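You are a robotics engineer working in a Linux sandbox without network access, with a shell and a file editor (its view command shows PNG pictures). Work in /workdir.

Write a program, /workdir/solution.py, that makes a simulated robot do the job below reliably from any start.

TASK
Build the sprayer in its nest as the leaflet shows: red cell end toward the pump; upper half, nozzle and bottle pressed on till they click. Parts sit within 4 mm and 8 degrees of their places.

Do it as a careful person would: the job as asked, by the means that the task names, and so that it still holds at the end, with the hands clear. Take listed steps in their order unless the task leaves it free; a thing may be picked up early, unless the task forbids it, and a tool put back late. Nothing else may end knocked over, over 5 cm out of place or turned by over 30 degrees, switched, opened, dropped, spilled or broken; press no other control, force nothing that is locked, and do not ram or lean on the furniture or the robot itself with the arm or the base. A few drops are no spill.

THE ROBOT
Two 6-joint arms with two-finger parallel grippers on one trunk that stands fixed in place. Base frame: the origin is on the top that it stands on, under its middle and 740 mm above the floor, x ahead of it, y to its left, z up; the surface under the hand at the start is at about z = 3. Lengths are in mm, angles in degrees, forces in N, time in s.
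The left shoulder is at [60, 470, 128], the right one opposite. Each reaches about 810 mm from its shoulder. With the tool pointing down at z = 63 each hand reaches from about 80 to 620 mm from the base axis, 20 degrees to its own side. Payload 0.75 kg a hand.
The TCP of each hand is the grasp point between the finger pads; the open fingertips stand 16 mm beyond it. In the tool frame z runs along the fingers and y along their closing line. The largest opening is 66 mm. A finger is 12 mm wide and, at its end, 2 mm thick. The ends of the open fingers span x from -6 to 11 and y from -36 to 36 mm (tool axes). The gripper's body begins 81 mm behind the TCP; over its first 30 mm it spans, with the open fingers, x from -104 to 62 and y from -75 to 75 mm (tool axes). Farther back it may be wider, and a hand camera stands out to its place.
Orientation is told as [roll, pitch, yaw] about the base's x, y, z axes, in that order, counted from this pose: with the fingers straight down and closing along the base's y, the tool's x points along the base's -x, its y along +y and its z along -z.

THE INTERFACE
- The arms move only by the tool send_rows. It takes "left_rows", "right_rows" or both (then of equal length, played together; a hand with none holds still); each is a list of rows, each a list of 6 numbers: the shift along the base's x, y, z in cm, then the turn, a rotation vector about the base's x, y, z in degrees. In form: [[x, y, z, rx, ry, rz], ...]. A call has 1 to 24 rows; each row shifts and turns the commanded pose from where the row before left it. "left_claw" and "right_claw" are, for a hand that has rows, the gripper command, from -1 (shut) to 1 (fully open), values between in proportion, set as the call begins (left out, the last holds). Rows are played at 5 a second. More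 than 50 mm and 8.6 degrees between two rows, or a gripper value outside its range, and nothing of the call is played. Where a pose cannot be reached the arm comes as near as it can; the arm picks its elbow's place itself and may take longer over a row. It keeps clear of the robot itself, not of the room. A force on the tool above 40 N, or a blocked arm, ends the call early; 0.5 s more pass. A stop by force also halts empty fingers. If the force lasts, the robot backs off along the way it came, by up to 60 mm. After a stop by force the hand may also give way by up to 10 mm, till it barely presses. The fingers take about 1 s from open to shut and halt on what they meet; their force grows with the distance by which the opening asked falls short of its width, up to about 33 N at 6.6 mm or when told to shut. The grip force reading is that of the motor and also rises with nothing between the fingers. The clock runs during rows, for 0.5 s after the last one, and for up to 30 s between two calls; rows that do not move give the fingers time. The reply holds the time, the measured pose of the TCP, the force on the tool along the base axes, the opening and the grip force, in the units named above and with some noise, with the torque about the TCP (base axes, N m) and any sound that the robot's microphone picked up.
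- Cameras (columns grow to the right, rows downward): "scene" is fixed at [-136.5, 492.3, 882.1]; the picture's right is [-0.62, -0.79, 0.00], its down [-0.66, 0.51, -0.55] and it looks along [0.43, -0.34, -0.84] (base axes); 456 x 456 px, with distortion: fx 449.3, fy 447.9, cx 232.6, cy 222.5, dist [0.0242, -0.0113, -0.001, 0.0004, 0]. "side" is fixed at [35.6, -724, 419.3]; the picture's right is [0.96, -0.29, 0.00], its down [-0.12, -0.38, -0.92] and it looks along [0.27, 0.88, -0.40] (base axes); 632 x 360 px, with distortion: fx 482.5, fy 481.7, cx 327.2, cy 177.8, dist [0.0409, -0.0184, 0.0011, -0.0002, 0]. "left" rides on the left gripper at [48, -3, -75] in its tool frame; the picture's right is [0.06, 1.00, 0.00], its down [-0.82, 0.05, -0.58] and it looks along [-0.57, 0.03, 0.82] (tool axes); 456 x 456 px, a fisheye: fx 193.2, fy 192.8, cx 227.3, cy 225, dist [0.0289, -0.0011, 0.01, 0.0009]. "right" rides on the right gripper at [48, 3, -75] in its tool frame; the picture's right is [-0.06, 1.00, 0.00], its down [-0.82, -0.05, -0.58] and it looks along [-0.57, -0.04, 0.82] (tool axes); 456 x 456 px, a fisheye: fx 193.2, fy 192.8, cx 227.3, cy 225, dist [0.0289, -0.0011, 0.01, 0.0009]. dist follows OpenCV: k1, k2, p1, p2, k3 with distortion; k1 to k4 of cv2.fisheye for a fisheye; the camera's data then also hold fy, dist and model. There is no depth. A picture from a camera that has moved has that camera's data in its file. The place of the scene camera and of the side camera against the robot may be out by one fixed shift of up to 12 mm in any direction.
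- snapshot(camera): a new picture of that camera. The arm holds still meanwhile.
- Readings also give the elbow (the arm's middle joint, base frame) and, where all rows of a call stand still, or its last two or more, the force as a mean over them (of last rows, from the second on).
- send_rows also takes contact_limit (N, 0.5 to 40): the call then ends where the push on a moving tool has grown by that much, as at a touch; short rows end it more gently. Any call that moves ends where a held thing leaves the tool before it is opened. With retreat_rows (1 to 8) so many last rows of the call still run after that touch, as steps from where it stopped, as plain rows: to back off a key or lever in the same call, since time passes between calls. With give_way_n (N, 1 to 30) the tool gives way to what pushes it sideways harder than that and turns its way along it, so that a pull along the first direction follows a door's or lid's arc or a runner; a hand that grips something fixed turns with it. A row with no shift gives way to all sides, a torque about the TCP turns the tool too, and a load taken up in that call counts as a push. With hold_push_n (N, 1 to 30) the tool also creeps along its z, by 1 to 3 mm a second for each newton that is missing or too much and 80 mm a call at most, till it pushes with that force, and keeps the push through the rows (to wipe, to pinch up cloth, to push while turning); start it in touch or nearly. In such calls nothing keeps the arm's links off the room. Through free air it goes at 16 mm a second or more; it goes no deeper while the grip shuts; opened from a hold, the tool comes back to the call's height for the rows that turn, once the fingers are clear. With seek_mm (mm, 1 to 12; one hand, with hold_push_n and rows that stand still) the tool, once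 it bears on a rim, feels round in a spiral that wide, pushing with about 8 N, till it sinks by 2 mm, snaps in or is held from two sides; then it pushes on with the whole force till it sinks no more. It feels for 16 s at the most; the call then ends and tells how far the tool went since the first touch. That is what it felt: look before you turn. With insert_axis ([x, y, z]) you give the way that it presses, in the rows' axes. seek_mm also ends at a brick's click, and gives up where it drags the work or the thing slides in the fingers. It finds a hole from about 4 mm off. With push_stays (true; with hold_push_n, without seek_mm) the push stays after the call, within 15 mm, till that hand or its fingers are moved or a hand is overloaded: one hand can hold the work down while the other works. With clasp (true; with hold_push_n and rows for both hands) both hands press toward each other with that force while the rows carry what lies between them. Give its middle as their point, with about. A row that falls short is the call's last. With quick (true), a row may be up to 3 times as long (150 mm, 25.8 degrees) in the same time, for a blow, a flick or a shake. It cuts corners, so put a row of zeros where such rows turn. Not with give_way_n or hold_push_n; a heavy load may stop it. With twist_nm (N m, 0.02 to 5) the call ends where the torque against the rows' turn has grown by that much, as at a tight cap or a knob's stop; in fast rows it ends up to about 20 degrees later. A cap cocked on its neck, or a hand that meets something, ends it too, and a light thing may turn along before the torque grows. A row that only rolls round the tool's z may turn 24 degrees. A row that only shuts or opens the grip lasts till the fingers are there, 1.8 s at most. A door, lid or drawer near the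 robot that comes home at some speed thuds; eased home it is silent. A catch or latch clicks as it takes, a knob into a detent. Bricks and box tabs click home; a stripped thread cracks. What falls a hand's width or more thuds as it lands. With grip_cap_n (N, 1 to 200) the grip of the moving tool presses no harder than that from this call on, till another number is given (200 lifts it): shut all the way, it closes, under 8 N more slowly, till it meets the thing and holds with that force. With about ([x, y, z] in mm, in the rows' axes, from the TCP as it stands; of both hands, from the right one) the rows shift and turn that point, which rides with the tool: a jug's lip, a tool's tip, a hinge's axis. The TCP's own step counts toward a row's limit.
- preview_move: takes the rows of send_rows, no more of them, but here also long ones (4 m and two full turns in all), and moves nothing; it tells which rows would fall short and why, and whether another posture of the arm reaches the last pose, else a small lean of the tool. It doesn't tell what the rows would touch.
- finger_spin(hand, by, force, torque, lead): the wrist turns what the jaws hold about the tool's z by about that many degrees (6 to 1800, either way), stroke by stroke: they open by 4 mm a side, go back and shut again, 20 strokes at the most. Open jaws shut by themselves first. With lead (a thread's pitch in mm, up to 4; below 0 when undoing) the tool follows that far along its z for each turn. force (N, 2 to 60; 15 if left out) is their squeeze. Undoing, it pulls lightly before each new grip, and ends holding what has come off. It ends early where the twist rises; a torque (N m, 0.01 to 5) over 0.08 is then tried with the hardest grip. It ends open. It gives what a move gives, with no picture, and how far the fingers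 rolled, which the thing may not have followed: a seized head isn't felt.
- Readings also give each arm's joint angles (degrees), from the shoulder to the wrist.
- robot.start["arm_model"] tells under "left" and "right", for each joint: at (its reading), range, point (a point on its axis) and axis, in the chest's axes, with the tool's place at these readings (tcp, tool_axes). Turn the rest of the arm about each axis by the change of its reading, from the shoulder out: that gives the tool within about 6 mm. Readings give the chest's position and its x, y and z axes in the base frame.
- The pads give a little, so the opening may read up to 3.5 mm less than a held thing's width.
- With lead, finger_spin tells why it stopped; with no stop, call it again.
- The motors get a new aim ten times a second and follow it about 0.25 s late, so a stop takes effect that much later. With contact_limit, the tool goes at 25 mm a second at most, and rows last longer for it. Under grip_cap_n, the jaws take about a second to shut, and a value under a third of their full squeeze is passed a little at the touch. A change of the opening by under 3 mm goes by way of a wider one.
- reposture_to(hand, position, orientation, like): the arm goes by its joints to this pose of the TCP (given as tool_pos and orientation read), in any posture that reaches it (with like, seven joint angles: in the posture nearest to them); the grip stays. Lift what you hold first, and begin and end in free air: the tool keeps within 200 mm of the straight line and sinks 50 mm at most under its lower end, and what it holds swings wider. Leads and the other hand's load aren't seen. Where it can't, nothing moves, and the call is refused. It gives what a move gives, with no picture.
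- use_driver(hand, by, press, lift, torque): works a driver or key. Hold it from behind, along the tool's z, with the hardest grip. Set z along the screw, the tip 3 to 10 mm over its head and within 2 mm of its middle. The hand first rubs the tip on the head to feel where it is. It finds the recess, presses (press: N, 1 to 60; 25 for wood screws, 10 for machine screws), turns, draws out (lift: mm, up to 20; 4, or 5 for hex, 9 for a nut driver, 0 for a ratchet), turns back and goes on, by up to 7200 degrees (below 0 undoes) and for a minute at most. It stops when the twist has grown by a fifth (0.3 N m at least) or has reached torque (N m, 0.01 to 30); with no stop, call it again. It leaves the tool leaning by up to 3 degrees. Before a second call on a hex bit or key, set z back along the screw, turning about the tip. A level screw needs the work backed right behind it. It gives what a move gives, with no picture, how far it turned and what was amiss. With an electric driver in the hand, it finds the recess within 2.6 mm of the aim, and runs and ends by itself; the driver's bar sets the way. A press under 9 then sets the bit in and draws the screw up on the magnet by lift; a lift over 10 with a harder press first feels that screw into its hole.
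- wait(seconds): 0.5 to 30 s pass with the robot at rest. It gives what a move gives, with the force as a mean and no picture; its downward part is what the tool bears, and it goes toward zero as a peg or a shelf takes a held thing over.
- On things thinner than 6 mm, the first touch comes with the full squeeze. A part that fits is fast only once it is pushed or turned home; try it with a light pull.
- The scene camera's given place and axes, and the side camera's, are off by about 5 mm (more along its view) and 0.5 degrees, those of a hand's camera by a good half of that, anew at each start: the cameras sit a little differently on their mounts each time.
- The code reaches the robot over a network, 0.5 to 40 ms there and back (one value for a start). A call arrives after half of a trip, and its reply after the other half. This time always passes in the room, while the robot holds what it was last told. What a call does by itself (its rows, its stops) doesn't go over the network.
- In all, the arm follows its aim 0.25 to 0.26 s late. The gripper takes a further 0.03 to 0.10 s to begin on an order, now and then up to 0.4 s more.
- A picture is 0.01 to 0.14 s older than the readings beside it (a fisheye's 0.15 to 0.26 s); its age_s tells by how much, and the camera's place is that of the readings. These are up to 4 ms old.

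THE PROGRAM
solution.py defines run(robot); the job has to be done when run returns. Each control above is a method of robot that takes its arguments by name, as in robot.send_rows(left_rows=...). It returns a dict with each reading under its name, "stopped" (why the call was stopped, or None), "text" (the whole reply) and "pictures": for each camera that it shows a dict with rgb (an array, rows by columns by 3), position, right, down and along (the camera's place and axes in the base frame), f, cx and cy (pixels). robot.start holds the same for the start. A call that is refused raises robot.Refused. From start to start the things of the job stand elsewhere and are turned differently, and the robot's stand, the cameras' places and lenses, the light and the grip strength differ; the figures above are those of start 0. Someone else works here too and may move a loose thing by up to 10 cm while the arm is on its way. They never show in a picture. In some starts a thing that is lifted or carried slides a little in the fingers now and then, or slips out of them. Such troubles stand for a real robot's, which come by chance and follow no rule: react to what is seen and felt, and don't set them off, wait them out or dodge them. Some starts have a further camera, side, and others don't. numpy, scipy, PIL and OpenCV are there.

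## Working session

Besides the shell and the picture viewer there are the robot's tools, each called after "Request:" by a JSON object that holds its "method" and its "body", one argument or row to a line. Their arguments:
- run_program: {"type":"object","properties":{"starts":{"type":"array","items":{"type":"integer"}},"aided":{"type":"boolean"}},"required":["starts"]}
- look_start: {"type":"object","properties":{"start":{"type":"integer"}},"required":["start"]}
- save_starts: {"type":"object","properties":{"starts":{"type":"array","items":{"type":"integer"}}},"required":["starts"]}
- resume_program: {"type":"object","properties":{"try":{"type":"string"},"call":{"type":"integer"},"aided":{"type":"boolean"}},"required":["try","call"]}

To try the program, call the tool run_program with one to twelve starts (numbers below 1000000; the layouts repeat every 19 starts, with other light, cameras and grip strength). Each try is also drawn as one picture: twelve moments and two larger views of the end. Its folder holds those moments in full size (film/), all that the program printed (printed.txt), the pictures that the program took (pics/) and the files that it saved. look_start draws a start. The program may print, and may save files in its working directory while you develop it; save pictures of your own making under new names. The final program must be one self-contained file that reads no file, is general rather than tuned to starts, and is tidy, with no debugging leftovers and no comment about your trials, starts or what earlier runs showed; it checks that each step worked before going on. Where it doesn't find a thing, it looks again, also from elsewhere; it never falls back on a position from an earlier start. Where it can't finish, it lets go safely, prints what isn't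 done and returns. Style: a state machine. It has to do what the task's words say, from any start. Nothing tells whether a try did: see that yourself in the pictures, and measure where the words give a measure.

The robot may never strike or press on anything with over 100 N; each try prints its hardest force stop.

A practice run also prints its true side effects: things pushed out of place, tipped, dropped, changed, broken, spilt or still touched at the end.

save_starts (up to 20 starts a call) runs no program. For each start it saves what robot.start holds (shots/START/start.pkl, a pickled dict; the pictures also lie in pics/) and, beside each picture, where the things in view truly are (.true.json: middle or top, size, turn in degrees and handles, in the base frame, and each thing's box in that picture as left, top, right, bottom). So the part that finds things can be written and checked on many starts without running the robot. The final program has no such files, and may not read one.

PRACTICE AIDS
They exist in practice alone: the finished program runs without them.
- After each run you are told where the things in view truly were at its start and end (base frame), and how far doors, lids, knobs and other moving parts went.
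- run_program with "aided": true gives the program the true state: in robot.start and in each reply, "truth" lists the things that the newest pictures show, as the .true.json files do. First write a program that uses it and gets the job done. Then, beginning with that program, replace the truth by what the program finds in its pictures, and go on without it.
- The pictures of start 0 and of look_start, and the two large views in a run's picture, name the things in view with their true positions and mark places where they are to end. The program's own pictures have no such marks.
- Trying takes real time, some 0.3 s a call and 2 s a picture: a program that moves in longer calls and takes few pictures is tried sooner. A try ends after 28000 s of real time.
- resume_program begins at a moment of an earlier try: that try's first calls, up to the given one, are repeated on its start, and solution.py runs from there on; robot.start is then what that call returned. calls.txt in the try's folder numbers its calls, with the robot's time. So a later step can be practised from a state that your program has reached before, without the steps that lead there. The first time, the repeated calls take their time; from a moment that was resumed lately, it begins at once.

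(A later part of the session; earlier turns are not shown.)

```bash
cd /workdir && cat src/f_*.py
```

```text
# ---------------------------------------------------------------- the workplace: looking, travelling, gripping

class Bench:
    """Both arms and what is known of the things on the table."""

    CRUISE, WALL, STAND = 95, 392, 55
    OUTLOOKS = [(0, 10), (-140, -50), (-160, -190), (20, -190), (20, -400), (-140, -330), (110, -90), (-130, 130), (-70, 280),
                (80, 250), (220, 300), (200, 440), (-70, 430), (-200, 280), (60, -540), (-120, -500)]
    NEAR_STAND = [(90, 0), (30, -150), (30, 150), (40, -300), (40, 300)]

    def __init__(self, robot):
        self.robot, self.world = robot, World()
        self.arms = [Arm(robot, side, self.world) for side in ('left', 'right')]
        self.nest = self.world.add('nest', NEST_AND_TRAY)
        self.things = {name: self.world.add(name, part.shape) for name, part in PARTS.items()}
        for name, thing in self.things.items():
            thing.part, thing.bite, thing.tried = PARTS[name], 0.0, []
            if thing.part.axis is not None:
                thing.freedom[3 + thing.part.axis] = 0
        self.lower, self.upper = self.things['lower half'], self.things['upper half']
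        self.things['cell'].bed, self.lower.least = self.lower, 0.12
        self.seated, self.leaflet_end = [], 180

    # ---- seeing

    def calibrate(self, arm, view):
        """Find where the camera sits against the fingers."""
        best, fingers = (0.7, None), arm.fingers
        for start in np.vstack([np.zeros(3), 8 * np.eye(3), -8 * np.eye(3), box(-6, 6, -6, 6, -7, 7)]):
            self.world.suppose(fingers, frame(start), (3, 3, 4, 0.2, 0.2, 0.2), arm)
            best = max(best, (self.world.fit(view, arm, [fingers])[fingers][0], fingers.own), key=lambda option: option[0])
            if best[0] > 0.92:
                break
        if best[1] is not None:
            arm.mount = inv(best[1]) @ arm.mount
        self.world.suppose(fingers, np.eye(4), np.zeros(6), arm)
        view.pose = arm.pose() @ arm.mount
        return best[1] is not None

    def orient(self, arm, view, enough=0.8):
        """Find the nest afresh in a picture, and with it how far the arm's readings are out."""
        view.pose = arm.pose() @ arm.mount
        merit, pose = view.spot(self.nest.shape, frame(), self.blocker(view, [arm.fingers]), (-6, 7), 1)[0]
        memo, hints, known = self.world.memo(), {self.nest: inv(view.pose) @ pose}, self.nest.known
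        if not known:
            self.world.suppose(self.nest, frame(pose[:3, 3]), (40, 40, 0, 0, 0, 1))
        self.world.cov[arm.slot[:6], arm.slot[:6]] += 1
        found, visible = self.world.fit(view, arm, [self.nest], hints)[self.nest]
        dbg('   orient', arm.side, round(merit, 2), round(found, 2), round(visible, 2), self.nest.own[:2, 3])  #DEV
        if found > enough and visible > 0.15:
            return True
        self.world.recall(memo)
        self.nest.known = known
        return False

    def study(self, arm, view, *things):
        """Fit these things and the fixed ones to a picture; give those that it bears out, with their scores."""
        anchors = [self.nest] + [self.lower] * (self.lower in self.seated)
        fitted = [thing for thing in dict.fromkeys(anchors + list(things)) if thing.known]
        memo = self.world.memo()
        scores = self.world.fit(view, arm, fitted)
        if scores[self.nest][0] < 0.55 and scores[self.nest][1] > 0.22:
            self.world.recall(memo)
            self.orient(arm, view)
            memo, scores = self.world.memo(), self.world.fit(view, arm, fitted)
        for thing in fitted[1:]:
            glimpsed = thing not in things and (scores[thing][1] < 0.25 or norm(thing.pose[:3, 3] - view.pose[:3, 3]) > 280)
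            if glimpsed or scores[thing][0] > (0.75 if thing in things else 0.62):
                continue
            before, best, enough = memo, self.world.memo(), max(scores[thing][0] + 0.15, 0.6)
            for swing in (0, 6, -6, 12, -12, 19, -19, 26, -26, 34, -34):
                if swing and (not thing.holder or scores[thing][0] > 0.6):
                    break
                self.world.recall(before)
                if thing.holder:
                    self.world.loosen(thing, np.full(6, 3 if thing in (self.lower, self.upper) else 1))
                    self.world.hinge(thing, swing, 6)
                else:
                    self.world.loosen(thing, (5, 5, 4, 6, 6, 7) if thing in things else np.full(6, 3))
                wide, again = self.world.memo(), self.world.fit(view, arm, fitted)
                if again[thing][0] > enough:
                    dbg('   widened', thing.name, swing, np.round(scores[thing], 2), np.round(again[thing], 2))  #DEV
                    memo, best, scores, enough = wide, self.world.memo(), again, again[thing][0]
            self.world.recall(best)
        dbg('   look', len(self.robot.log) - 1, arm.side[0], ' '.join('%s %.2f/%.2f' % (t.name, *scores[t]) for t in fitted if scores[t][1]))  #DEV
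        self.robot.note(view)  #DEV
        seen = [thing for thing in fitted if scores[thing][0] > 0.45]
        if any(scores[thing][1] and thing not in seen for thing in fitted):
            self.world.recall(memo)
            self.world.fit(view, arm, seen)
        return {thing: scores[thing][0] for thing in seen if thing not in things or not self.mark(view, thing) < 0.3}

    def reverse(self, arm, view, thing, enough):
        """Believe that a part lies end for end, if its outline then scores more than this."""
        memo = self.world.memo()
        self.world.suppose(thing, moved(thing.pose, (0, 0, 0, 0, 0, 180)), np.full(6, 2))
        if self.world.fit(view, arm, [thing])[thing][0] > enough:
            return True
        self.world.recall(memo)
        return False

    def mark(self, view, thing):
        """How clearly a part shows what tells it from others and end from end; nan where that is hidden."""
        if thing.part.mark is None or thing.holder or thing in self.seated:
            return np.nan
        return thing.part.mark(view, thing.pose, self.blocker(view, [arm.fingers for arm in self.arms]))

    def look(self, arm, *things):
        return self.study(arm, arm.snap(), *things)

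    def blocker(self, view, things):
        """A test for which points in space are hidden by these things or by the leaflet, or lie off the table."""
        def blocked(points):
            x, y, _ = carry(inv(self.nest.own), points).T
            hidden = ((x > 175) & (y < self.leaflet_end - 20) & (y > -410) | (x > self.WALL + 25)) & self.nest.known
            for thing in things:
                back = inv(thing.pose)
                hidden |= (thing.shape.pierced(carry(back, view.pose[:3, 3]), carry(back, points), 1.5) < 1).any(1)
            return hidden
        return blocked

    def others(self, thing):
        return [other for other in self.things.values() if other.known and other is not thing and not other.holder]

    def relief(self, points, bodies):
        """The height of the highest of some (shape, pose) bodies, or of the table, under each point."""
        points = points * [1, 1, 0]
        eye, height = points.mean(0) + [0, 0, 1e4], np.zeros(len(points))
        for shape, pose in bodies:
            back = inv(pose)
            height = np.maximum(height, 1e4 * (1 - shape.pierced(carry(back, eye), carry(back, points)).min(1)))
        return height

    def recognise(self, arm, view, thing, anywhere=False):
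        """Try the likely poses of a part in a picture. If none holds, gives the best place for a closer look."""
        part, eye = thing.part, view.pose[:3, 3]
        blocked = self.blocker(view, [arm.fingers] + [other for other in self.others(thing) if not anywhere])
        heights = (3, 34) if anywhere and thing is self.upper else (3,)
        guesses = [(*guess, height) for height in heights for guess in view.spot(part.shape, raised(part.rest, height), blocked)]
        lead, last = None, thing.own
        for merit, pose, height in sorted(guesses, key=lambda guess: -guess[0])[:6]:
            if merit < 0.42:
                break
            lift = max(np.median(self.relief(carry(pose, part.shape.points), [(self.nest.shape, self.nest.own)])) - height, -3)
            pose = moved(pose, (eye - pose[:3, 3]) * lift / (eye[2] - pose[2, 3]))
            doubt = (8, 8, 1.5, 1, 1, 4) if thing in (self.lower, self.upper) else (4, 4, 4, 5, 5, 6)
            doubt = np.maximum(doubt, 5 * anywhere)
            flips = (0, 180) if pose[:3, 0] @ last[:3, 0] > 0 else (180, 0)
            for flip in flips if part.axis is not None else (0,):
                memo = self.world.memo()
                self.world.suppose(thing, moved(pose, (0, 0, 0, 0, 0, flip)), doubt)
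                found, visible = self.world.fit(view, arm, [thing])[thing]
                mark = self.mark(view, thing) if part.mark else 2
                dbg('   guess', len(self.robot.log) - 1, thing.name, '%.2f' % merit, thing.own[:3, 3].round(), round(heading(thing.own)), '%.2f/%.2f mark %.1f' % (found, visible, mark))  #DEV
                if found > 0.65 and visible > 0.6 and mark > 1 and norm(thing.own[:3, 3] - eye) < 1.35 * eye[2]:
                    self.bound_leaflet(thing)
                    return None
                if lead is None and found > 0.6 and not mark < 0.4:
                    lead = carry(thing.own, part.shape.points.mean(0))
                self.world.recall(memo)
        thing.known, thing.own = False, last
        return lead

    def bound_leaflet(self, thing):
        """The leaflet's stand cannot reach to where a housing half lies."""
        x, y, _ = carry(inv(self.nest.own) @ thing.pose, thing.shape.points).T
        if thing in (self.lower, self.upper) and y.min() > 0:
            self.leaflet_end = (y[x > 205] + 10).min(initial=self.leaflet_end)

    def search(self, thing):
        """Look for a part where it was last seen, then all over the table, then once more from other angles.

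        Gives the arm that saw it, or None.
        """
        last = carry(thing.own, thing.shape.points.mean(0))
        places = sorted((carry(self.nest.own, (x, y, 0)) for x, y in self.OUTLOOKS), key=lambda place: norm(place - last))
        places += [np.array([x, y, 0.0]) for x, y in self.NEAR_STAND]
        for distance, turn in ((220, 0), (190, 50)):
            queue, followed = [last] + places, []
            while queue:
                place = queue.pop(0)
                close = thing not in (self.lower, self.upper) and any(place is lead for lead in followed)
                arm, view = self.peer(place, 150 if close else distance, turn)
                if arm is None:
                    continue
                self.study(arm, view)
                for other in [other for other in self.things.values() if not other.known and other is not thing]:
                    if other not in self.seated:
                        self.recognise(arm, view, other)
                lead = self.recognise(arm, view, thing)
                if not thing.known and (turn or place is last):
                    lead = self.recognise(arm, view, thing, anywhere=True)
                if thing.known:
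                    return arm
                if lead is not None and len(followed) < 6 and all(norm(lead - old) > 30 for old in followed):
                    followed.append(lead)
                    queue.insert(0, lead)
        return None

    # ---- travelling

    def intrusion(self, points):
        """How deep points lie in the room of the leaflet behind the nest, of the wall, or of the robot's stand."""
        x, y, z = carry(inv(self.nest.own), points).T
        depth = np.min([x - 145 - 0.5 * z, self.leaflet_end - y, y + 430, 290 - z], 0)
        depth = np.maximum(depth, 3 * (points[:, 0] - self.nest.own[0, 3] - self.WALL)) * self.nest.known
        depth = np.maximum(depth, 5 * (np.where(z < 75, 65, 40) - np.hypot(points[:, 0].clip(0), points[:, 1])))
        for arm in self.arms:
            depth = np.maximum(depth, np.minimum(95 - norm(points[:, :2] - arm.pivots[0, :2]), 190 - z))
        return max(depth.max(), 0)

    def cramped(self, tool, load=None):
        """How far the hand, and what it carries, would reach into room that is better left alone."""
        hand = carry(tool, HAND)
        points = hand if load is None else np.vstack([hand, carry(tool @ load.own, load.shape.points[::7])])
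        return max(self.intrusion(points), 3 * (48 - hand[:, 2].min()))

    def above(self, arm, tool, height):
        """The posture over a pose at a height, drawn in toward the shoulder as far as the reach demands."""
        tool = raised(tool, max(height - tool[2, 3], 0))
        inward = np.r_[unit(arm.pivots[0, :2] - tool[:2, 3]), 0]
        for draw in range(0, 120, 8):
            q = arm.posture(moved(tool, inward * draw))
            if q is not None:
                return q
        return arm.posture(tool) if height <= tool[2, 3] else None

    def hover(self, arm, tool, stride, **options):
        """Go straight to a pose in free air, or as near to it as the reach allows."""
        goal = self.above(arm, tool, 0)
        arm.follow(arm.line(arm.q, arm.q if goal is None else goal, stride), **options)

    def travel(self, arm, tool, opening=None, alone=True):
        """Go to a pose, or as nearly over it as the reach allows, by way of a safe height."""
        goal = self.above(arm, tool, 0)
        if goal is None:
            raise Trouble('a pose is out of the %s arm\'s reach' % arm.side)
        way, stops = gap(tool, arm.pose()), [arm.q, goal]
        if norm(way[:2]) > 25 or np.abs(goal - arm.q).max() > 15:
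            if alone:
                self.make_way(arm)
            ends = [self.above(arm, end, self.CRUISE) for end in (arm.pose(), tool)]
            first, last = [stop if end is None else end for stop, end in zip(stops, ends)]
            stops = [arm.q, first, *self.detour(arm, first, last), last, goal]
        path = [q for a, b in zip(stops, stops[1:]) if b is goal or np.abs(a - b).max() > 0.3 for q in arm.line(a, b)]
        arm.follow(path, still=2, opening=opening)

    def detour(self, arm, first, last):
        """Postures to pass through, if the straight way is cramped."""
        def worst(*stops):
            return max(self.cramped(arm.chain(q)[0], arm.held) for a, b in zip(stops, stops[1:]) for q in arm.line(a, b, 60))

        def shifted(q, step):
            tool = moved(arm.chain(q)[0], step)
            return arm.solve(tool, q) if arm.posture(tool) is not None else None
        best, enough = (worst(first, last), []), max(worst(first, first), worst(last, last)) + 3
        middle = arm.line(first, last)
        for step in ((0, 0, 90), (-70, 0, 40), (0, 70, 70), (-70, 70, 50), (70, 0, 70), (0, -70, 70), (-130, 0, 50)):
            for stops in ([middle[len(middle) // 2]], [first, last], [first], [last]):
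                if best[0] <= enough:
                    return best[1]
                stops = [shifted(q, np.array(step)) for q in stops]
                if all(q is not None for q in stops):
                    best = min(best, (worst(first, *stops, last), stops), key=lambda option: option[0])
        if best[0] > enough: dbg('   CRAMPED WAY', best[0], enough)  #DEV
        return min(best, (worst(first, self.home(arm), last), [self.home(arm)]), key=lambda option: option[0])[1]

    def home(self, arm):
        return arm.posture(frame((250, 0.8 * arm.pivots[0, 1], 170)) @ DOWN)

    def send_home(self, arm):
        first = self.above(arm, arm.pose(), 130)
        first, last = arm.q if first is None else first, self.home(arm)
        stops = [arm.q, first, *self.detour(arm, first, last), last]
        arm.follow([q for a, b in zip(stops, stops[1:]) for q in arm.line(a, b)])

    def mate(self, arm):
        return self.arms[arm is self.arms[0]]

    def make_way(self, arm):
        """Send the other arm to its own side."""
        other = self.mate(arm)
        if abs(other.pose()[1, 3]) < 0.6 * abs(other.pivots[0, 1]) or other.pose()[2, 3] < 130:
            self.send_home(other)

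    def outlook(self, arm, point, distance, slant, lean, turn=0.0):
        """The tool pose that has the camera look at a point from its shoulder's side, or None if it can't be taken."""
        out = point[:2] - arm.pivots[0, :2]
        bearing = frame((*point[:2], 10), (0, 0, math.atan2(out[1], out[0]) / RAD + turn))
        tool = bearing @ spin(y=-lean) @ DOWN
        tool[:3, 3] = carry(bearing @ spin(y=-slant), (0, 0, distance)) - tool[:3, :3] @ arm.mount[:3, 3]
        return tool if tool[2, 3] > 70 and self.cramped(tool) < 5 and arm.posture(tool, 3) is not None else None

    def peer(self, point, distance, turn=0.0, wanted=0.0):
        """The arm that can look at a point on the table from most nearly the wanted slant, and its picture."""
        options = [(abs(slant - wanted) + norm(point[:2] - arm.pivots[0, :2]) / 30, arm, slant)
                   for arm in self.arms for slant in (0, 10, -10, 22, 30, 40, 50)]
        for _, arm, slant in sorted(options, key=lambda option: option[0]):
            tool = self.outlook(arm, point, distance, slant, max(slant - 8, 0), turn)
            if tool is not None:
                self.travel(arm, tool, opening=66)
                return arm, arm.snap()
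        return None, None

    def survey(self, point, turn, *things, slant=0.0):
        """Look at some things round a point from above; give those that the picture bears out."""
        arm, view = self.peer(point, 190 - slant, turn, slant)
        return self.study(arm, view, *things) if arm else {}

    def post_lookout(self, arm, housing):
        """Bring the other arm to where it sees the housing from beside this one, and give it; None if it can't."""
        other = self.mate(arm)
        point = carry(housing, (-30, 60 * np.sign(other.pivots[0, 1]), 0))
        for slant, distance in ((32, 210), (38, 230), (45, 250), (50, 300)):
            tool = self.outlook(other, point, distance, slant, slant)
            if tool is not None:
                mine, theirs = [carry(pose, np.vstack([HAND, box(0, 0, -40, 40, 16, 16)])) for pose in (arm.pose(), tool)]
                across = unit((mine.mean(0) - theirs.mean(0)) * [1, 1, 0])
                if (mine @ across).min() - (theirs @ across).max() > 20:
                    self.travel(other, tool, opening=66, alone=False)
                    return other
        return None

    # ---- gripping

    def stubbed(self, thing, pose, grip, hold):
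        """How deep the open fingers would go into the table or into what lies beside a part."""
        half = grip.width / 2
        fingers = [[x, side * y, z] for side in (-1, 1) for z, xs, thick in ((15.4, (-2, 3, 8), 2.6), (0, (-8, 1, 11), 9.3))
                   for x in xs for y in (half + 1.5, half + grip.room, half + grip.room + thick)]
        fingers = carry(pose @ hold, fingers)
        bodies = [(other.shape, other.pose) for other in self.others(thing) + [self.nest] if other not in self.seated]
        walled = self.lower in self.seated and self.relief(pose[None, :3, 3], [(LOWER, self.lower.pose)])[0] > 0
        return max((self.relief(fingers, bodies) + 1 - fingers[:, 2]).max(), bool(walled and thing.part.drop) * (grip.room - 4))

    def plan(self, thing, start, target):
        """The least awkward way to take a thing from a pose to another: its cost, and the arm, the grip, the tool's pose
        in the thing's frame and how far round a round thing the hand comes. Ways like those that have failed cost more.
        """
        part, best = thing.part, (12, None)
        rolls = [(np.eye(4), 0)] + [(frame(turn=np.eye(3)[part.axis] * angle), 4) for angle in (20, -20) if part.axis is not None]
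        options = [(cost + extra, grip, hold, roll) for grip in part.grips for hold, cost in grip.tools() for roll, extra in rolls]
        back = np.zeros(3) if part.entry is None else -part.entry * part.free
        beside = [target @ frame(part.ledge[0])] if part.ledge else []
        for cost, grip, hold, roll in sorted(options, key=lambda option: option[0]):
            if cost < best[0]:
                cost += (self.cramped(start @ roll @ hold) + self.cramped(target @ hold)) / 4
            if cost < best[0]:
                cost += min(self.stubbed(thing, start @ roll, grip, hold), 8)
            approaches = raised(start @ roll, 20), raised(target @ frame(back), part.free)
            for arm in self.arms if cost < best[0] else ():
                postures = [arm.posture(pose @ hold, 3) for pose in (start @ roll, target, *beside)]
                if all(q is not None for q in postures) and all(arm.posture(pose @ hold, 1) is not None for pose in approaches):
                    total = cost + sum(max(50 - q[2], 0) / 20 + max(q[2] - 132, 0) / 5 + abs(q[5]) / 1000 for q in postures[:2])
                    total += max(46 - min(q[2] for q in postures[1:]), 0) / 2 * (part.entry is None)
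                    total += sum(2 for q in postures[:2] for old in thing.tried if np.abs(q - old).max() < 8)
                    best = min(best, (total, (arm, grip, hold, roll)), key=lambda option: option[0])
        if best[1] and start is thing.own: dbg('   plan', thing.name, round(best[0], 1), best[1][0].side, best[1][1].point, best[1][1].room, 'lean', round(math.acos(min(1, -(start @ best[1][2])[2, 2])) / RAD), 'roll', gap(best[1][3], np.eye(4))[3:].sum().round())  #DEV
        return best

    def pinch(self, thing, arm, grip, hold, roll):
        """Close the fingers on a thing, looking at it on the way down."""
        def over(back):
            return thing.pose @ hold @ frame((0, 0, thing.bite - back))

        def sight():
            view = arm.snap()
            score = self.study(arm, view, thing).get(thing)
            if not score:
                thing.known = False
                raise Trouble('the %s is not where it was' % thing.name)
            if thing.part.entry is not None and self.reverse(arm, view, thing, score + 0.08):
                raise Trouble('the %s lies the other way round' % thing.name)
        top = thing.shape.points[:, 2].max() - grip.point[2] + grip.bite
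        thing.own = thing.own @ roll
        thing.tried.append(arm.posture(thing.pose @ hold))
        self.travel(arm, over(top + 30), opening=grip.width + 2 * grip.room)
        self.world.loosen(thing, (2, 2, 0.3, 0.3, 0.3, 2))
        sight()
        arm.go(over(top + 4), 15, still=2)
        sight()
        arm.settle(over(top + 4), 1.2)
        arm.go(over(0), 6, still=1, learn=0.3)
        arm.settle(over(0), 0.9, (0.7, 0.7, 1, 0.3, 0.3, 0.3), 5)
        arm.ease(9, opening=0)
        own = inv(arm.pose()) @ thing.pose
        dbg('   gripped', thing.name, arm.opening, gap(own, inv(hold)).round(1))  #DEV
        if not grip.width - 4 < arm.opening < grip.width + 1.8:
            thing.bite = np.clip(thing.bite + (1 if arm.opening < grip.width else -1), -1.5, 1.5)
            arm.play([], 6, opening=grip.width + 2 * grip.room)
            raise Trouble('the fingers did not close on the %s' % thing.name)
        own[1, 3] -= carry(own, grip.point)[1]
        self.world.suppose(thing, own, (1.5, 1.5, 1.5, 2, 2, 2), arm)
        arm.held, arm.grip, arm.hold = thing, grip, inv(own)
        thing.tried.pop()

    def watch(self, arm, lookout=None):
        """See how the held part lies in the fingers, with the hand's own camera or with the other one."""
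        self.world.loosen(arm.held, (0.4, 0.4, 0.4, 1, 1, 0.7) if lookout else np.full(6, 0.3))
        self.world.hinge(arm.held, 0, 1)
        if arm.opening < arm.grip.width - 4.2 or arm.held not in self.look(lookout or arm, arm.held):
            raise Trouble('the %s does not lie in the fingers as it should' % arm.held.name)
        if self.dangles(arm):
            raise Trouble('the %s has swung in the fingers' % arm.held.name)

    def dangles(self, arm):
        """Whether the held part has swung so far between the pads that it has to be taken afresh."""
        swing = gap(inv(arm.held.own), arm.hold)[3:] * arm.held.freedom[3:]
        return not (arm.held.part.drop or arm.held.part.ledge) and norm(swing) > 14

    def carriage(self, arm):
        """The tool's pose in the held part's frame when that is put down; a dangling part rights itself as it lands."""
        return arm.hold if self.dangles(arm) else inv(arm.held.own)

    def point_at(self, point, first):
        """Bring shut fingertips to 8 mm over a point in the lower half's frame. Gives the arm; None if neither reaches."""
        holds = [frame(point, (0, 0, yaw)) @ DOWN @ frame(-FINGERTIP) for yaw in (0, 45, -45, 90, -90)]
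        for hold in holds:
            for arm in (first, self.mate(first)):
                tool = self.lower.pose @ hold
                if arm.posture(tool, 5) is not None and not self.cramped(tool):
                    self.travel(arm, raised(tool, 25), opening=0)
                    arm.play([], 4)
                    self.jostle()
                    self.look(arm)
                    tool = self.lower.pose @ hold
                    arm.go(moved(tool, arm.sweep(9)), 8, still=2)
                    arm.settle(moved(tool, arm.sweep(8)), 1.2)
                    return arm
        return None

    def jostle(self, slide=1.0):
        """Allow for the housing having slid in the nest at a touch."""
        self.world.loosen(self.lower, (slide, slide, 0.1, 0.1, 0.1, 0.5))

    def let_go(self, arm, room=4.0):
        """Stop pressing, open the fingers a little and draw the hand back."""
        if arm.held and not arm.held.part.drop:
            arm.ease()
        if arm.held:
            self.world.suppose(arm.held, arm.held.pose, (1.5, 1.5, 2, 2, 2, 2))
        arm.held = None
        arm.play([], 7, opening=arm.opening + 1 + 2 * room)
        self.hover(arm, arm.pose() @ frame((0, 0, -12)), 5, learn=0)
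        self.hover(arm, arm.pose() @ frame((0, 0, -25)), 15, still=4, opening=66)
```

```bash
cd /workdir && sed -n 1,290p src/g_job.py
```

```text
# ---------------------------------------------------------------- the job

class Job(Bench):
    """The state machine. Each state is a method that gives the next one, or raises Trouble."""

    PATIENCE, GROOVE = 8, 2.2

    def __init__(self, robot):
        super().__init__(robot)
        self.thing, self.arm, self.parking = self.nest, None, None
        self.stocked = [thing for thing in self.things.values() if thing.part.stock is not None]
        self.setbacks = dict.fromkeys(self.world.things, 0)
        self.inspected, self.nudges, self.centrings, self.verdicts, self.done = False, 0, 0, {}, False

    def run(self, state=None):
        state = state or self.take_bearings
        while state:
            dbg('STATE', state.__name__, self.thing.name, 'call', len(self.robot.log) - 1)  #DEV
            checkpoint(self, state.__name__)  #DEV
            try:
                state = state()
            except (Trouble, self.robot.Refused) as trouble:
                print('Setback:', trouble)
                dbg('SETBACK', trouble)  #DEV
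                self.setbacks[self.thing] += 1
                onward = self.recover if self.setbacks[self.thing] <= self.PATIENCE else self.give_up
                state = {self.give_up: self.withdraw, self.withdraw: None}.get(state, onward)

    # ---- where things belong

    def target(self, thing):
        housing = self.lower.pose if self.lower in self.seated and thing is not self.lower else self.nest.pose @ HOUSING_IN_NEST
        return housing @ thing.part.seat

    def offset(self, thing):
        """How far a part is from its place, along and about its own axes."""
        return gap(inv(self.target(thing)) @ thing.pose, np.eye(4)) * thing.freedom

    def sits(self, thing, aside, proud, askew):
        """Whether the pictures put a part this near to its place."""
        off = self.offset(thing)
        dbg('   offset', thing.name, off.round(1), self.robot.rel(thing.name))  #DEV
        return norm(off[:2]) < aside and off[2] < proud and norm(off[3:]) < askew

    def latches(self):
        """The seated parts that should each have given one click."""
        return [thing for thing in self.seated if thing is self.upper or thing.part.entry is not None]

    def book(self, thing):
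        """Count a part as seated."""
        self.seated.append(thing)
        if thing is self.lower:
            thing.freedom = np.array([1, 1, 0, 0, 0, 1.0])
            self.world.suppose(thing, frame((*thing.own[:2, 3], HOUSING_IN_NEST[2, 3]), (0, 0, heading(thing.own))), np.ones(6))
        if thing is self.upper:
            self.upper.known, self.lower.shape = False, CLOSED

    def unbook(self, thing):
        """Count a part as lying loose about its seat."""
        self.seated.remove(thing)
        if thing is self.lower:
            thing.freedom, self.verdicts = np.ones(6), {}
        if thing is self.upper:
            self.lower.shape = LOWER
        self.world.suppose(thing, self.target(thing), np.full(6, 2))

    def miss(self, *things):
        """Count parts that are not seen in their seats as lost."""
        for self.thing in things:
            self.unbook(self.thing)
            self.thing.known = False
        raise Trouble('the %s has left its seat' % self.thing.name)

    def patch(self, thing, pose, margin):
        """Points that cover the ground under a thing and a margin round it."""
        low, high = thing.shape.points.min(0) - margin, thing.shape.points.max(0) + margin
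        spread = [np.linspace(low[k], high[k], int((high[k] - low[k]) / 6) + 2) for k in range(3)]
        grid = np.stack(np.meshgrid(*spread), -1).reshape(-1, 3)
        return np.unique((carry(pose, grid) * [1, 1, 0] / 6).round(), axis=0) * 6

    def in_the_way(self, thing):
        return self.relief(self.patch(thing, thing.pose, 20), [(LOWER, self.target(self.lower))]).max() > 0

    def free_places(self, thing):
        """Poses in which a part can be put down on level ground, clear of everything else; the nearest first."""
        bodies = [(other.shape, other.pose) for other in self.others(thing) + [self.nest]] + [(LOWER, self.target(self.lower))]
        spots = [carry(self.nest.own, (x, y, 0)) for x in range(-200, 261, 25) for y in range(-150, 451, 25)]
        spots.sort(key=lambda spot: norm(spot - self.nest.own[:3, 3]) + 0.5 * norm(spot - thing.pose[:3, 3])
                   + 2 * max(230 - norm(spot), 0))
        aim = heading(self.target(thing))
        for spot in spots:
            if np.ptp(self.relief(spot + box(-18, 18, -18, 18, 0, 0), bodies)) < 0.5:
                for yaw in (aim, aim + 90, aim - 90, heading(thing.pose)):
                    pose = frame(spot, (0, 0, yaw)) @ thing.part.rest
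                    points = self.patch(thing, pose, 22)
                    ground = self.relief(points, bodies)
                    if np.ptp(ground) < 0.5 and ground[0] < 10 and not self.intrusion(points):
                        yield raised(pose, ground[0])

    def relay(self, thing):
        """The best free place to put a part down at on its way to its seat: the cost, the way there, the pose."""
        best = 12, None, None
        for number, pose in zip(range(60), self.free_places(thing)):
            onward = self.plan(thing, pose, self.target(thing))[0] + number / 30
            if onward < best[0]:
                cost, way = self.plan(thing, thing.pose, pose)
                best = min(best, (cost + onward, way, pose), key=lambda option: option[0])
            if best[0] < 1 + number / 8:
                break
        return best

    def place_within_reach(self, arm):
        """A free place that the arm can reach with what it holds, or None."""
        poses = (pose for _, pose in zip(range(200), self.free_places(arm.held)))
        tools = ((pose, pose @ self.carriage(arm)) for pose in poses)
        return next((pose for pose, tool in tools if arm.posture(tool, 3) is not None and self.cramped(tool) < 20), None)

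    # ---- steps that several states share

    def holding(self, height, shift=(0, 0, 0)):
        """The tool pose that has the held part at a height over its place, shifted along its own axes."""
        return raised(self.target(self.thing) @ frame(shift), height) @ inv(self.thing.own)

    def run_up(self, thing, back, height=0.3):
        """The tool pose that has a held nozzle or bottle this far short of its place, slewed to clear the robot's stand."""
        entry = thing.part.entry
        tip = entry * (thing.shape.points @ entry).max()
        for slew in sorted(range(-20, 21), key=abs):
            pose = raised(self.target(thing) @ frame(tip - entry * back, (0, 0, slew)) @ frame(-tip), height)
            if norm(carry(pose, thing.shape.points)[:, :2]).min() > self.STAND:
                break
        return pose @ inv(thing.own)

    def pick_up(self, way):
        self.arm = way[0]
        self.pinch(self.thing, *way)
        self.nudges, self.verdicts = 0, {}
        self.rise(self.arm)
        self.watch(self.arm)

    def rise(self, arm):
        """Lift the hand; a nozzle or bottle that is on the sprayer is first drawn off it."""
        thing = arm.held
        if thing and thing.part.entry is not None and norm(self.offset(thing)[:3]) < thing.part.free - 4:
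            self.draw_off(arm)
        self.hover(arm, raised(arm.pose(), 10), 4, learn=0)
        self.hover(arm, raised(arm.pose(), max(70 - arm.pose()[2, 3], 0)), 15, still=2)

    def draw_off(self, arm):
        """Take the held nozzle or bottle back along its way on, till it is clear."""
        part = arm.held.part
        if self.offset(arm.held)[:3] @ part.entry > -10:
            arm.go(self.run_up(arm.held, 12), 3, learn=0)
        arm.go(self.run_up(arm.held, part.free), 4, still=2, learn=0.3)

    def tap(self, shift, lookout=None):
        """Line the held part up over its seat and lower it till it touches."""
        arm, thing = self.arm, self.thing
        half = thing in (self.lower, self.upper)
        weight, height = (1, 1, 0.25, *[1.3 if half else 0.2] * 3), 8 if half else 7
        if self.offset(thing)[2] < thing.part.free - 2:
            arm.go(raised(arm.pose(), thing.part.free + 2 - self.offset(thing)[2]), 5, still=1, learn=0)
        arm.go(self.holding(thing.part.free, shift), 8, still=2)
        self.watch(arm, lookout)
        if half:
            arm.settle(self.holding(thing.part.free, shift), 1.5, weight)
            arm.go(moved(self.holding(0, shift), arm.sweep(height)), 5, still=2, learn=0.3)
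            self.watch(arm, lookout)
        arm.settle(moved(self.holding(0, shift), arm.sweep(height)), 0.6 if half else 0.5, weight)
        arm.touch_down(max(self.offset(thing)[2], height) + 10, 5)
        self.jostle()

    def bring(self):
        """Carry the held part to just over its seat."""
        self.travel(self.arm, self.holding(self.thing.part.free + 22))
        lookout = self.post_lookout(self.arm, self.target(self.thing)) if self.thing is self.upper else None
        if lookout:
            self.world.loosen(self.thing, np.full(6, 1.5))
        self.watch(self.arm, lookout)
        self.hover(self.arm, self.holding(self.thing.part.free + 9), 12, still=2)
        return lookout

    def seating(self):
        """The state that takes the held part on."""
        part = self.thing.part
        if self.parking is not None:
            return self.park
        if self.thing is self.upper:
            return self.close
        return self.push if part.entry is not None else self.slot if part.ledge else self.bed if part.drop else self.lay

    # ---- states

    def take_bearings(self):
        """Calibrate both hand cameras on their fingers and on the nest."""
        views = {}
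        for arm in self.arms:
            arm.sync()
            for _ in range(4):
                views[arm] = arm.snap()
                if self.calibrate(arm, views[arm]):
                    break
                arm.go(moved(arm.pose(), (-30, 0, 0)), still=3, opening=66)
            else:
                views[arm] = arm.snap()
        for arm in reversed(self.arms):
            inward = -np.sign(arm.pivots[0, 1])
            for y, enough in ((-130, 0.87), (0, 0.82), (-250, 0.75), (100, 0.7), (None, 0.65)):
                if self.orient(arm, views[arm], enough) or y is None:
                    break
                self.travel(arm, frame((self.nest.own[0, 3] + 20 if self.nest.known else 240, inward * y, 200)) @ DOWN)
                views[arm] = arm.snap()
        if not self.nest.known:
            raise Trouble('the nest was not found')
        for thing in self.things.values():
            thing.own = self.nest.own @ frame((0, 280 * (thing in (self.lower, self.upper)), 0))
        return self.choose

    def choose(self):
        """Take the leaflet's next part; but first clear the nest, and look the inside over before it is closed."""
        for thing in self.stocked:
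            self.world.suppose(thing, self.nest.own @ thing.part.stock, (1, 1, 0.3, 0.5, 0.5, 1))
        if self.world.clicks < len(self.latches()):
            return self.press
        todo = [thing for thing in self.things.values() if thing not in self.seated]
        if not todo:
            return self.review
        self.thing, self.parking = todo[0], None
        if self.thing is self.upper and not self.inspected:
            return self.find if not self.upper.known else self.move_aside if self.in_the_way(self.upper) else self.inspect
        if self.thing is self.lower and self.lower.known:
            for thing in (self.things['cell'], self.things['pump'], self.upper):
                if thing not in self.seated and (not thing.known or self.in_the_way(thing)):
                    self.thing = thing
                    return self.move_aside if thing.known else self.find
        return self.fetch if self.thing.known else self.find

    def find(self):
        """Find the part; a lower half, cell or pump that lies about its seat may not have to be taken up again."""
        thing, self.arm = self.thing, self.search(self.thing)
        if self.arm is None:
            print('The %s was not found.' % thing.name)
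            return self.give_up
        unchecked = (thing is self.lower or self.lower in self.seated and thing.part.drop) and thing not in self.verdicts
        return self.check if unchecked and self.sits(thing, 6, 9, 16) else self.choose

    def fetch(self):
        """Pick the part up for its seat."""
        thing = self.thing
        self.stocked = [other for other in self.stocked if other is not thing]
        cost, way = self.plan(thing, thing.pose, self.target(thing))
        if cost > 5 and thing.part.entry is None and self.relay(thing)[0] + 2 < min(cost, 11):
            return self.move_aside
        if way is None:
            thing.known = False
            raise Trouble('the %s lies where no hand can take it' % thing.name)
        self.pick_up(way)
        return self.seating()

    def move_aside(self):
        """Pick the part up for a free place from which it can go on to its seat."""
        _, way, self.parking = self.relay(self.thing)
        if way is None:
            self.thing.known = False
            raise Trouble('the %s cannot be moved to a free place' % self.thing.name)
        self.pick_up(way)
        return self.park

    def park(self):
        """Put the held part down at its free place."""
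        arm, thing = self.arm, self.thing

        def tool(height):
            return raised(self.parking, height) @ self.carriage(arm)
        self.travel(arm, tool(65 if self.dangles(arm) else 30))
        self.look(arm, thing)
        arm.go(tool(8), 8, still=2)
        arm.settle(tool(7), 1.5)
        arm.touch_down(25, 3)
        self.let_go(arm)
        self.world.suppose(thing, self.parking, (2, 2, 1, 1, 1, 2))
        return self.choose

    def lay(self):
        """Lower the lower half into the nest; where it does not go down, lift it, look and try again."""
        shift = np.zeros(3)
        self.bring()
        for _ in range(4):
```

```bash
cd /workdir && sed -n 291,540p src/g_job.py; cat dev/devlog.py; cat mk.sh dev/sum.sh dev/ed.py
```

```text
            self.tap(shift)
            self.watch(self.arm)
            if self.sits(self.lower, 5, 6.5, 4):
                return self.release
            shift[:2] = np.clip(shift[:2] - 0.4 * self.offset(self.lower)[:2], -2, 2)
        raise Trouble('the lower half does not go down into the nest')

    def close(self):
        """Lower the upper half on to the lower one, under the other hand's camera, till it sinks over the plates."""
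        lookout, aim = self.bring(), np.array([-0.2, 0.8, 0])
        self.inspected, shift = False, aim.copy()
        for attempt, probe in enumerate(np.outer((0, 0, -1.5, 1.5, -3, 3, 0), (0, 1, 0))):
            self.tap(shift + probe, lookout)
            if self.world.clicks > 0:
                return self.release
            self.watch(self.arm, lookout)
            if self.sits(self.upper, 3.2 + norm(probe), 4.8 if attempt < 6 else 8, 4):
                return self.release
            shift[:2] = np.clip(shift + 0.5 * (aim + probe - self.offset(self.upper)[:3]), -2.5, 2.5)[:2]
        raise Trouble('the upper half does not go down on the lower one')

    def bed(self):
        """Lower the cell or pump as far into its bed as the fingers can go, and let it settle."""
        arm, part = self.arm, self.thing.part
        self.bring()
        arm.go(self.holding(part.free), 8, still=2)
        self.watch(arm)
        arm.go(self.holding(part.drop + 1), 4, still=2, learn=0.3)
        self.watch(arm)
        arm.settle(self.holding(part.drop), 0.55, (1, 1, 0.4, 0.2, 0.2, 0.3))
        self.let_go(arm, 1.5)
        return self.check

    def nudge(self):
        """Push a cell or pump whose end has come to rest on a rim along its bed, till it drops in."""
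        thing, off = self.thing, self.offset(self.thing)
        self.nudges += 1
        length, _, radius = thing.shape.points.max(0)
        high_end = np.sign(off[0] - off[4])
        start = carry(thing.part.seat, (high_end * (length + 14), off[1], radius + 2.5))
        arm = self.point_at(start, self.arm)
        if arm:
            self.arm, tool = arm, moved(arm.pose(), carry(self.lower.pose, start) - carry(arm.pose(), FINGERTIP))
            arm.go(tool, 4, still=1, learn=0.3)
            arm.settle(tool, 1, (0.5, 0.5, 1, 0.3, 0.3, 0.3))
            arm.go(moved(tool, -14 * high_end * self.target(thing)[:3, 0]), 2, still=2, learn=0)
            arm.ease()
            self.hover(arm, raised(arm.pose(), 10), 4, learn=0)
            self.hover(arm, raised(arm.pose(), 25), 15, still=4, opening=66)
        return self.check

    def slot(self):
        """Set the collar or a plate into its groove. Its height there is felt against that on the ground beside it."""
        arm, thing = self.arm, self.thing
        beside, step = thing.part.ledge
        across = unit(np.array(beside))
        self.bring()
        for _ in range(2):
            self.tap(beside)
            if self.offset(thing)[2] < step + 2.5:
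                break
        on_ledge, before, shift = arm.q, arm.q, np.zeros(3)

        def height(q):
            return (arm.pose(q) @ thing.own)[2, 3]
        for attempt, probe in enumerate(np.outer((0, 0, -1.3, 1.3, 0), across)):
            shift[2] = np.clip(height(on_ledge) - step - self.target(thing)[2, 3], -2.5, 4)
            self.tap(shift + probe)
            self.watch(arm)
            proud, sunk = height(arm.q) - height(on_ledge) + step, height(before) - height(arm.q)
            dbg('   felt', round(proud, 2), round(sunk, 2))  #DEV
            off = self.offset(thing)[:3]
            signs = [abs(proud) < 0.8, attempt > 0 and abs(sunk - self.GROOVE) < 0.75, abs(off @ across) < 1.2, off[2] < 2.3]
            if self.sits(thing, 3.2, 7, 6) and sum(signs) > 1 and (attempt or abs(proud) < 1.3):
                return self.release
            before = arm.q
            shift[:2] = np.clip(shift + 0.45 * (probe - off), -3, 3)[:2]
        raise Trouble('the %s does not go down into its groove' % thing.name)

    def push(self):
        """Push the held nozzle or bottle on till it clicks; one that meets a rim is drawn back and lined up again."""
        arm, thing, part = self.arm, self.thing, self.thing.part

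        def tool(back, height=0.3):
            return self.run_up(thing, back, height)
        self.travel(arm, tool(part.free, 30))
        self.watch(arm)
        self.hover(arm, tool(part.free, 10), 10, still=2)
        self.watch(arm)
        arm.settle(tool(part.free, 8), 1)
        for _ in range(3):
            self.draw_off(arm)
            self.watch(arm)
            arm.settle(tool(part.free), 0.6, (1, 1, 1, 0.4, 0.4, 0.4))
            self.sits(thing, 0, 0, 0)  #DEV
            way, idle = self.target(thing)[:3, :3] @ part.entry, None
            for back in np.r_[np.linspace(part.free, 3, round(part.free / 3))[1:], 1:-22:-2]:
                arm.go(tool(back), 5, still=2 + int(back < 2), learn=0.4 * (back > 2))
                dbg('   push', self.offset(thing).round(1), arm.force.round(1))  #DEV
                idle, ahead = arm.force if idle is None else idle, self.offset(thing)[:3] @ part.entry
                aside = norm(np.cross(gap(tool(-ahead), arm.pose())[:3], way))
                if (idle - arm.force) @ way > 13 or ahead > 8 or aside > 4.6 or self.world.clicks != len(self.latches()):
                    break
            self.jostle(2.5)
            if self.world.clicks > len(self.latches()):
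                return self.release
            if self.world.clicks < len(self.latches()):
                raise Trouble('a latch has come undone')
        raise Trouble('the %s does not click' % thing.name)

    def release(self):
        """Let go of a part that is in its place."""
        self.let_go(self.arm)
        return self.check

    def check(self):
        """See that the part that was let go lies in its seat. A click is proof enough."""
        thing = self.thing
        self.jostle()
        self.world.suppose(thing, self.target(thing), (2.5, 2.5, 3, 6, 6, 4) if thing.part.drop else np.full(6, 2))
        if thing is self.upper or thing.part.entry is not None:
            self.book(thing)
            return self.press if thing is self.upper else self.choose
        limits = (5, 4, 2.6) if thing is self.lower else (4.2, 2.7, 7) if thing.part.drop else (3.5, 3, 7)
        seen = self.look(self.arm, thing) if thing is not self.lower else {}
        for turn, enough in ((0, 0.8 if thing.part.ledge else 1), (40, 0.6), (-40, 0.6), (None, 0.55)):
            if seen.get(thing, 0) > enough and self.sits(thing, *limits):
                self.book(thing)
                self.verdicts[thing] = True
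                return self.choose if self.lower in seen else self.inspect
            if turn is not None:
                seen = self.survey(carry(thing.pose, thing.shape.points.mean(0)), turn, thing, slant=22 * bool(thing.part.drop))
        thing.known = thing in seen
        if thing.known and thing.part.drop and self.nudges < 2 and self.sits(thing, 6, 9, 16):
            return self.nudge
        self.verdicts[thing] = False
        raise Trouble('the %s does not lie in its seat' % thing.name)

    def inspect(self):
        """See that the lower half still lies in the nest and, before it is closed, that all parts still lie in it."""
        closing, housing_seen = self.thing is self.upper, False
        doubted = [thing for thing in self.seated if closing and thing is not self.lower and not self.verdicts.get(thing)]
        for turn, y in ((0, 10), (40, -50), (-40, 60)):
            for thing in doubted:
                self.world.suppose(thing, self.target(thing), np.full(6, 1.5))
            seen = self.survey(carry(self.lower.pose, (-35, y, 0)), turn, *doubted)
            if seen.get(self.lower, 0) > 0.55:
                housing_seen = True
                doubted = [thing for thing in doubted if not (seen.get(thing, 0) > 0.55 and self.sits(thing, 4.5, 3.5, 8))]
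                if not doubted:
                    self.inspected = closing
                    return self.choose
        return self.miss(*doubted if housing_seen else [self.lower])

    def press(self):
        """Press the upper half home with shut fingertips; if a click is still missing, the last latch is done over."""
        self.thing, before = self.upper, self.world.clicks
        for point in PRESS_POINTS:
            arm = self.point_at(point, self.arm)
            if arm:
                self.arm = arm
                arm.touch_down(18, 16)
                self.hover(arm, raised(arm.pose(), 25), 8, learn=0)
                if self.world.clicks >= min(before + 1, len(self.latches())):
                    return self.choose
        self.thing = self.latches()[-1]
        self.unbook(self.thing)
        raise Trouble('the %s has not clicked' % self.thing.name)

    def review(self):
        """Look the finished sprayer over."""
        outer = [self.things['nozzle'], self.things['bottle']]
        doubted = list(outer)
        for turn in (0, 40, -40):
            self.jostle(1.5)
            for thing in outer:
                self.world.suppose(thing, self.target(thing), np.full(6, 1.5))
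            seen = self.survey(carry(self.lower.pose, (-40, -30, 0)), turn, *outer)
            doubted = [thing for thing in doubted if not (thing in seen and self.sits(thing, 4, 4, 8))]
            if not doubted:
                self.done = self.sits(self.lower, 4, 1, 2.5)
                return self.withdraw if self.sits(self.lower, 1.5, 1, 2.5) or self.centrings > 1 else self.centre
        print('The %s has clicked, but is not seen in its place.' % doubted[0].name)
        return self.withdraw

    def centre(self):
        """Bring the sprayer to the middle of the nest's play, by closing the fingers where its handle belongs."""
        self.thing, self.centrings = self.lower, self.centrings + 1
        way = self.plan(self.upper, self.target(self.lower), self.target(self.lower))[1]
        if way is None:
            return self.withdraw
        arm, grip, hold, _ = way

        def over(height):
            return raised(self.target(self.lower), height) @ hold
        self.travel(arm, over(40), opening=grip.width + 2 * grip.room)
        self.look(arm)
        arm.go(over(14), 10, still=2)
        self.look(arm)
        arm.go(over(0), 5, still=2, learn=0.3)
        arm.settle(over(0), 0.6, (1, 1, 0.6, 0.6, 0.6, 1.2))
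        arm.play([], 8, opening=grip.width - 5)
        self.let_go(arm)
        return self.choose

    def recover(self):
        """Get the hands free of whatever went wrong, and go on from what is left."""
        for arm in self.arms:
            arm.play([], 3)
            if arm.held and arm.opening < arm.grip.width - 4.2:
                self.world.suppose(arm.held, arm.held.pose, np.ones(6))
                arm.held.known, arm.held = False, None
            if arm.held and self.world.clicks > len(self.latches()):
                return self.release
            if arm.pose()[2, 3] < 65:
                self.rise(arm)
        if not self.nest.known:
            return self.take_bearings
        if not (self.arm and self.arm.held):
            inner = self.lower in self.seated and (self.thing.part.drop or self.thing.part.ledge)
            return self.inspect if inner else self.choose
        undone = self.world.clicks < len(self.latches()) or self.thing is self.upper and not self.inspected
        if self.parking is None and (undone or self.dangles(self.arm) or self.setbacks[self.thing] % 3 == 0):
            self.parking = self.place_within_reach(self.arm)
            if self.thing is self.lower:
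                self.things['cell'].known = self.things['pump'].known = False
        return self.seating()

    def give_up(self):
        """Put down what is held."""
        for arm in self.arms:
            if arm.held and self.world.clicks <= len(self.latches()):
                self.rise(arm)
                self.arm, self.thing, self.parking = arm, arm.held, self.place_within_reach(arm)
                if self.parking is not None:
                    self.park()
        return self.withdraw

    def withdraw(self):
        """Say what is not done, let go and take both hands away."""
        todo = [name for name, thing in self.things.items() if thing not in self.seated]
        print('The sprayer is built.' if self.done else 'Not done: ' + (', '.join(todo) or 'not all parts hold or sit well'))
        for arm in self.arms:
            if arm.held:
                arm.touch_down(120, 3)
                self.let_go(arm)
        for arm in self.arms:
            self.send_home(arm)
        return None

import pickle, os, time, glob, sys, traceback
np.set_printoptions(precision=2, suppress=True, linewidth=200)
DBG = [None]
def dbg(*a):
    if DBG[0] is None: print(*a)
    elif DBG[0]: print(*a, file=DBG[0]); DBG[0].flush()
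class Log:
    def __init__(s, robot):
        s._r = robot; s.start = robot.start; s.Refused = robot.Refused; s.log = [('start', {}, s._strip(robot.start))]; s.marks = {}; s.cps = {}
    def _strip(s, r):
        r = dict(r); r['pictures'] = {c: dict(p) for c, p in r.get('pictures', {}).items()}; return r
    def __getattr__(s, name):
        def f(**kw):
            r = getattr(s._r, name)(**kw); s.log.append((name, kw, s._strip(r))); return r
        return f
    def note(s, view): s.marks[len(s.log) - 1] = (view.marks, view.pose.copy())
    def truth(s, name=None):
        T = {}
        for l in s.log:
            for t in (l[2] or {}).get('truth', []): T[t['name']] = t
        return T if name is None else T.get(TRUE[name])
    def rel(s, name):
        x = s.truth(name)
        return '' if not x else ('T %s %s %s %s' % (x['centre'], x['yaw'], x['tilt'], x['foot_top_z'])).replace('.0', '')
    def save(s):
        pickle.dump(s.log, open('log.pkl', 'wb')); pickle.dump(s.marks, open('marks.pkl', 'wb')); pickle.dump(s.cps, open('cps.pkl', 'wb'))
TRUE = {'lower half': 'lower housing half', 'upper half': 'upper housing half', 'cell': 'purple battery cell', 'pump': 'sprayer pump', 'collar': 'flanged bottle collar', 'muzzle plate': 'muzzle plate', 'switch panel': 'black-keyed switch panel', 'nozzle': 'spray nozzle', 'bottle': 'sprayer bottle'}
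ARMKEYS = ('q', 'aim', 'sag', 'error', 'mount', 'told_mount', 'opening', 'force', 'hold')
def _enc(b, v):
    if isinstance(v, Thing): return ('T', v.name)
    if isinstance(v, Arm): return ('A', v.side)
    if isinstance(v, list): return ('L', [_enc(b, x) for x in v])
    if isinstance(v, dict): return ('D', [(_enc(b, k), _enc(b, x)) for k, x in v.items()])
    return ('V', v.copy() if isinstance(v, np.ndarray) else v)
def _dec(b, e):
    k, v = e
    if k == 'T': return next(t for t in b.world.things if t.name == v)
    if k == 'A': return next(a for a in b.arms if a.side == v)
    if k == 'L': return [_dec(b, x) for x in v]
    if k == 'D': return {_dec(b, p): _dec(b, q) for p, q in v}
    return v
def checkpoint(b, tag):
    if not hasattr(b.robot, 'cps'): return
    b.robot.cps[len(b.robot.log) - 1] = dict(tag=tag, cov=b.world.cov.copy(), clicks=b.world.clicks,
        things=[_enc(b, {k: v for k, v in t.__dict__.items() if k not in ('shape', 'part', 'slot')}) for t in b.world.things], closed=b.lower.shape is CLOSED,
        job=_enc(b, {k: v for k, v in b.__dict__.items() if k not in ('robot', 'world', 'arms', 'things')}),
        arms=[({k: getattr(a, k) for k in ARMKEYS}, a.held and (a.held.name, dict(a.grip.__dict__))) for a in b.arms])
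def restore(b, d):
    b.world.cov = d['cov'].copy(); b.world.clicks = d['clicks']; b.__dict__.update(_dec(b, d['job']))
    for t, e in zip(b.world.things, d['things']): t.__dict__.update(_dec(b, e))
    b.lower.shape = CLOSED if d['closed'] else LOWER
    for a, (v, held) in zip(b.arms, d['arms']):
        a.__dict__.update(v); a.fingers.shape = finger_shape(a.opening)
        if held: a.held = b.things[held[0]]; a.grip = Grip((0, 0, 0), 1); a.grip.__dict__.update(held[1]); a.grip.point = np.array(a.grip.point); a.hold = inv(a.held.own) if a.hold is None else a.hold
    return getattr(b, d['tag'].replace('tamp', 'nudge'))
def true_pose(name, x):
    c = np.array(x['centre'], float); yaw = x['yaw']
    if 'half' in name: return frame((c[0], c[1], 20.6 if 'lower' in name else 0), (0, 0, yaw + 90)) @ frame((58.5, 0, 0)) @ spin(y=-2.45 if 'lower' in name else 0)
    if name == 'cell': return frame(c, (0, 0, yaw + 90))
    if name == 'pump': return frame(c, (0, 0, yaw)) @ frame((-17, 0, 0))
RESUME = None
def run(robot):
    robot = Log(robot); DBG[0] = open('dbg.txt', 'w'); t0 = time.time(); c0 = time.process_time()
    try:
        state = None
        if RESUME:
            d = glob.glob('/workdir/runs/' + RESUME[0])[0]; now = robot.start; old = pickle.load(open(d + '/log.pkl', 'rb')); robot.start = old[0][2]
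            robot.log = old[:RESUME[1] + 1]; job = Job(robot); state = restore(job, pickle.load(open(d + '/cps.pkl', 'rb'))[RESUME[1]])
        else: job = Job(robot)
        (experiment(job) if 'experiment' in globals() else job.run(state))
    except Exception:
        dbg(traceback.format_exc()); print(traceback.format_exc()[-300:])
    finally:
        dbg('END calls', len(robot.log), 'real', round(time.time() - t0), 'cpu', round(time.process_time() - c0)); robot.save()
#!/bin/sh
cd /workdir; cat src/[a-h]_*.py dev/devlog.py $3 > solution.py; [ -n "$1" ] && echo "RESUME = ('$1', $2)" >> solution.py; python -m py_compile solution.py
#!/bin/sh
# usage: sum.sh run [from-line] [count]
grep -v "guess\|STATE choose\|STATE release\|STATE recover\|  push" /workdir/runs/$1/dbg.txt | awk '/plan/{p=$0; next} {if(p){print p; p=""} print}' | cut -c1-150 | sed -n "${2:-1},$((${2:-1}+${3:-60}))p"
def sub(p,*pairs):
    p='/workdir/src/'+[f for f in __import__('os').listdir('/workdir/src') if f.startswith(p+'_')][0]
    s=open(p).read()
    for a,b in pairs:
        assert s.count(a)==1,(p,a,s.count(a)); s=s.replace(a,b)
    open(p,'w').write(s)
```

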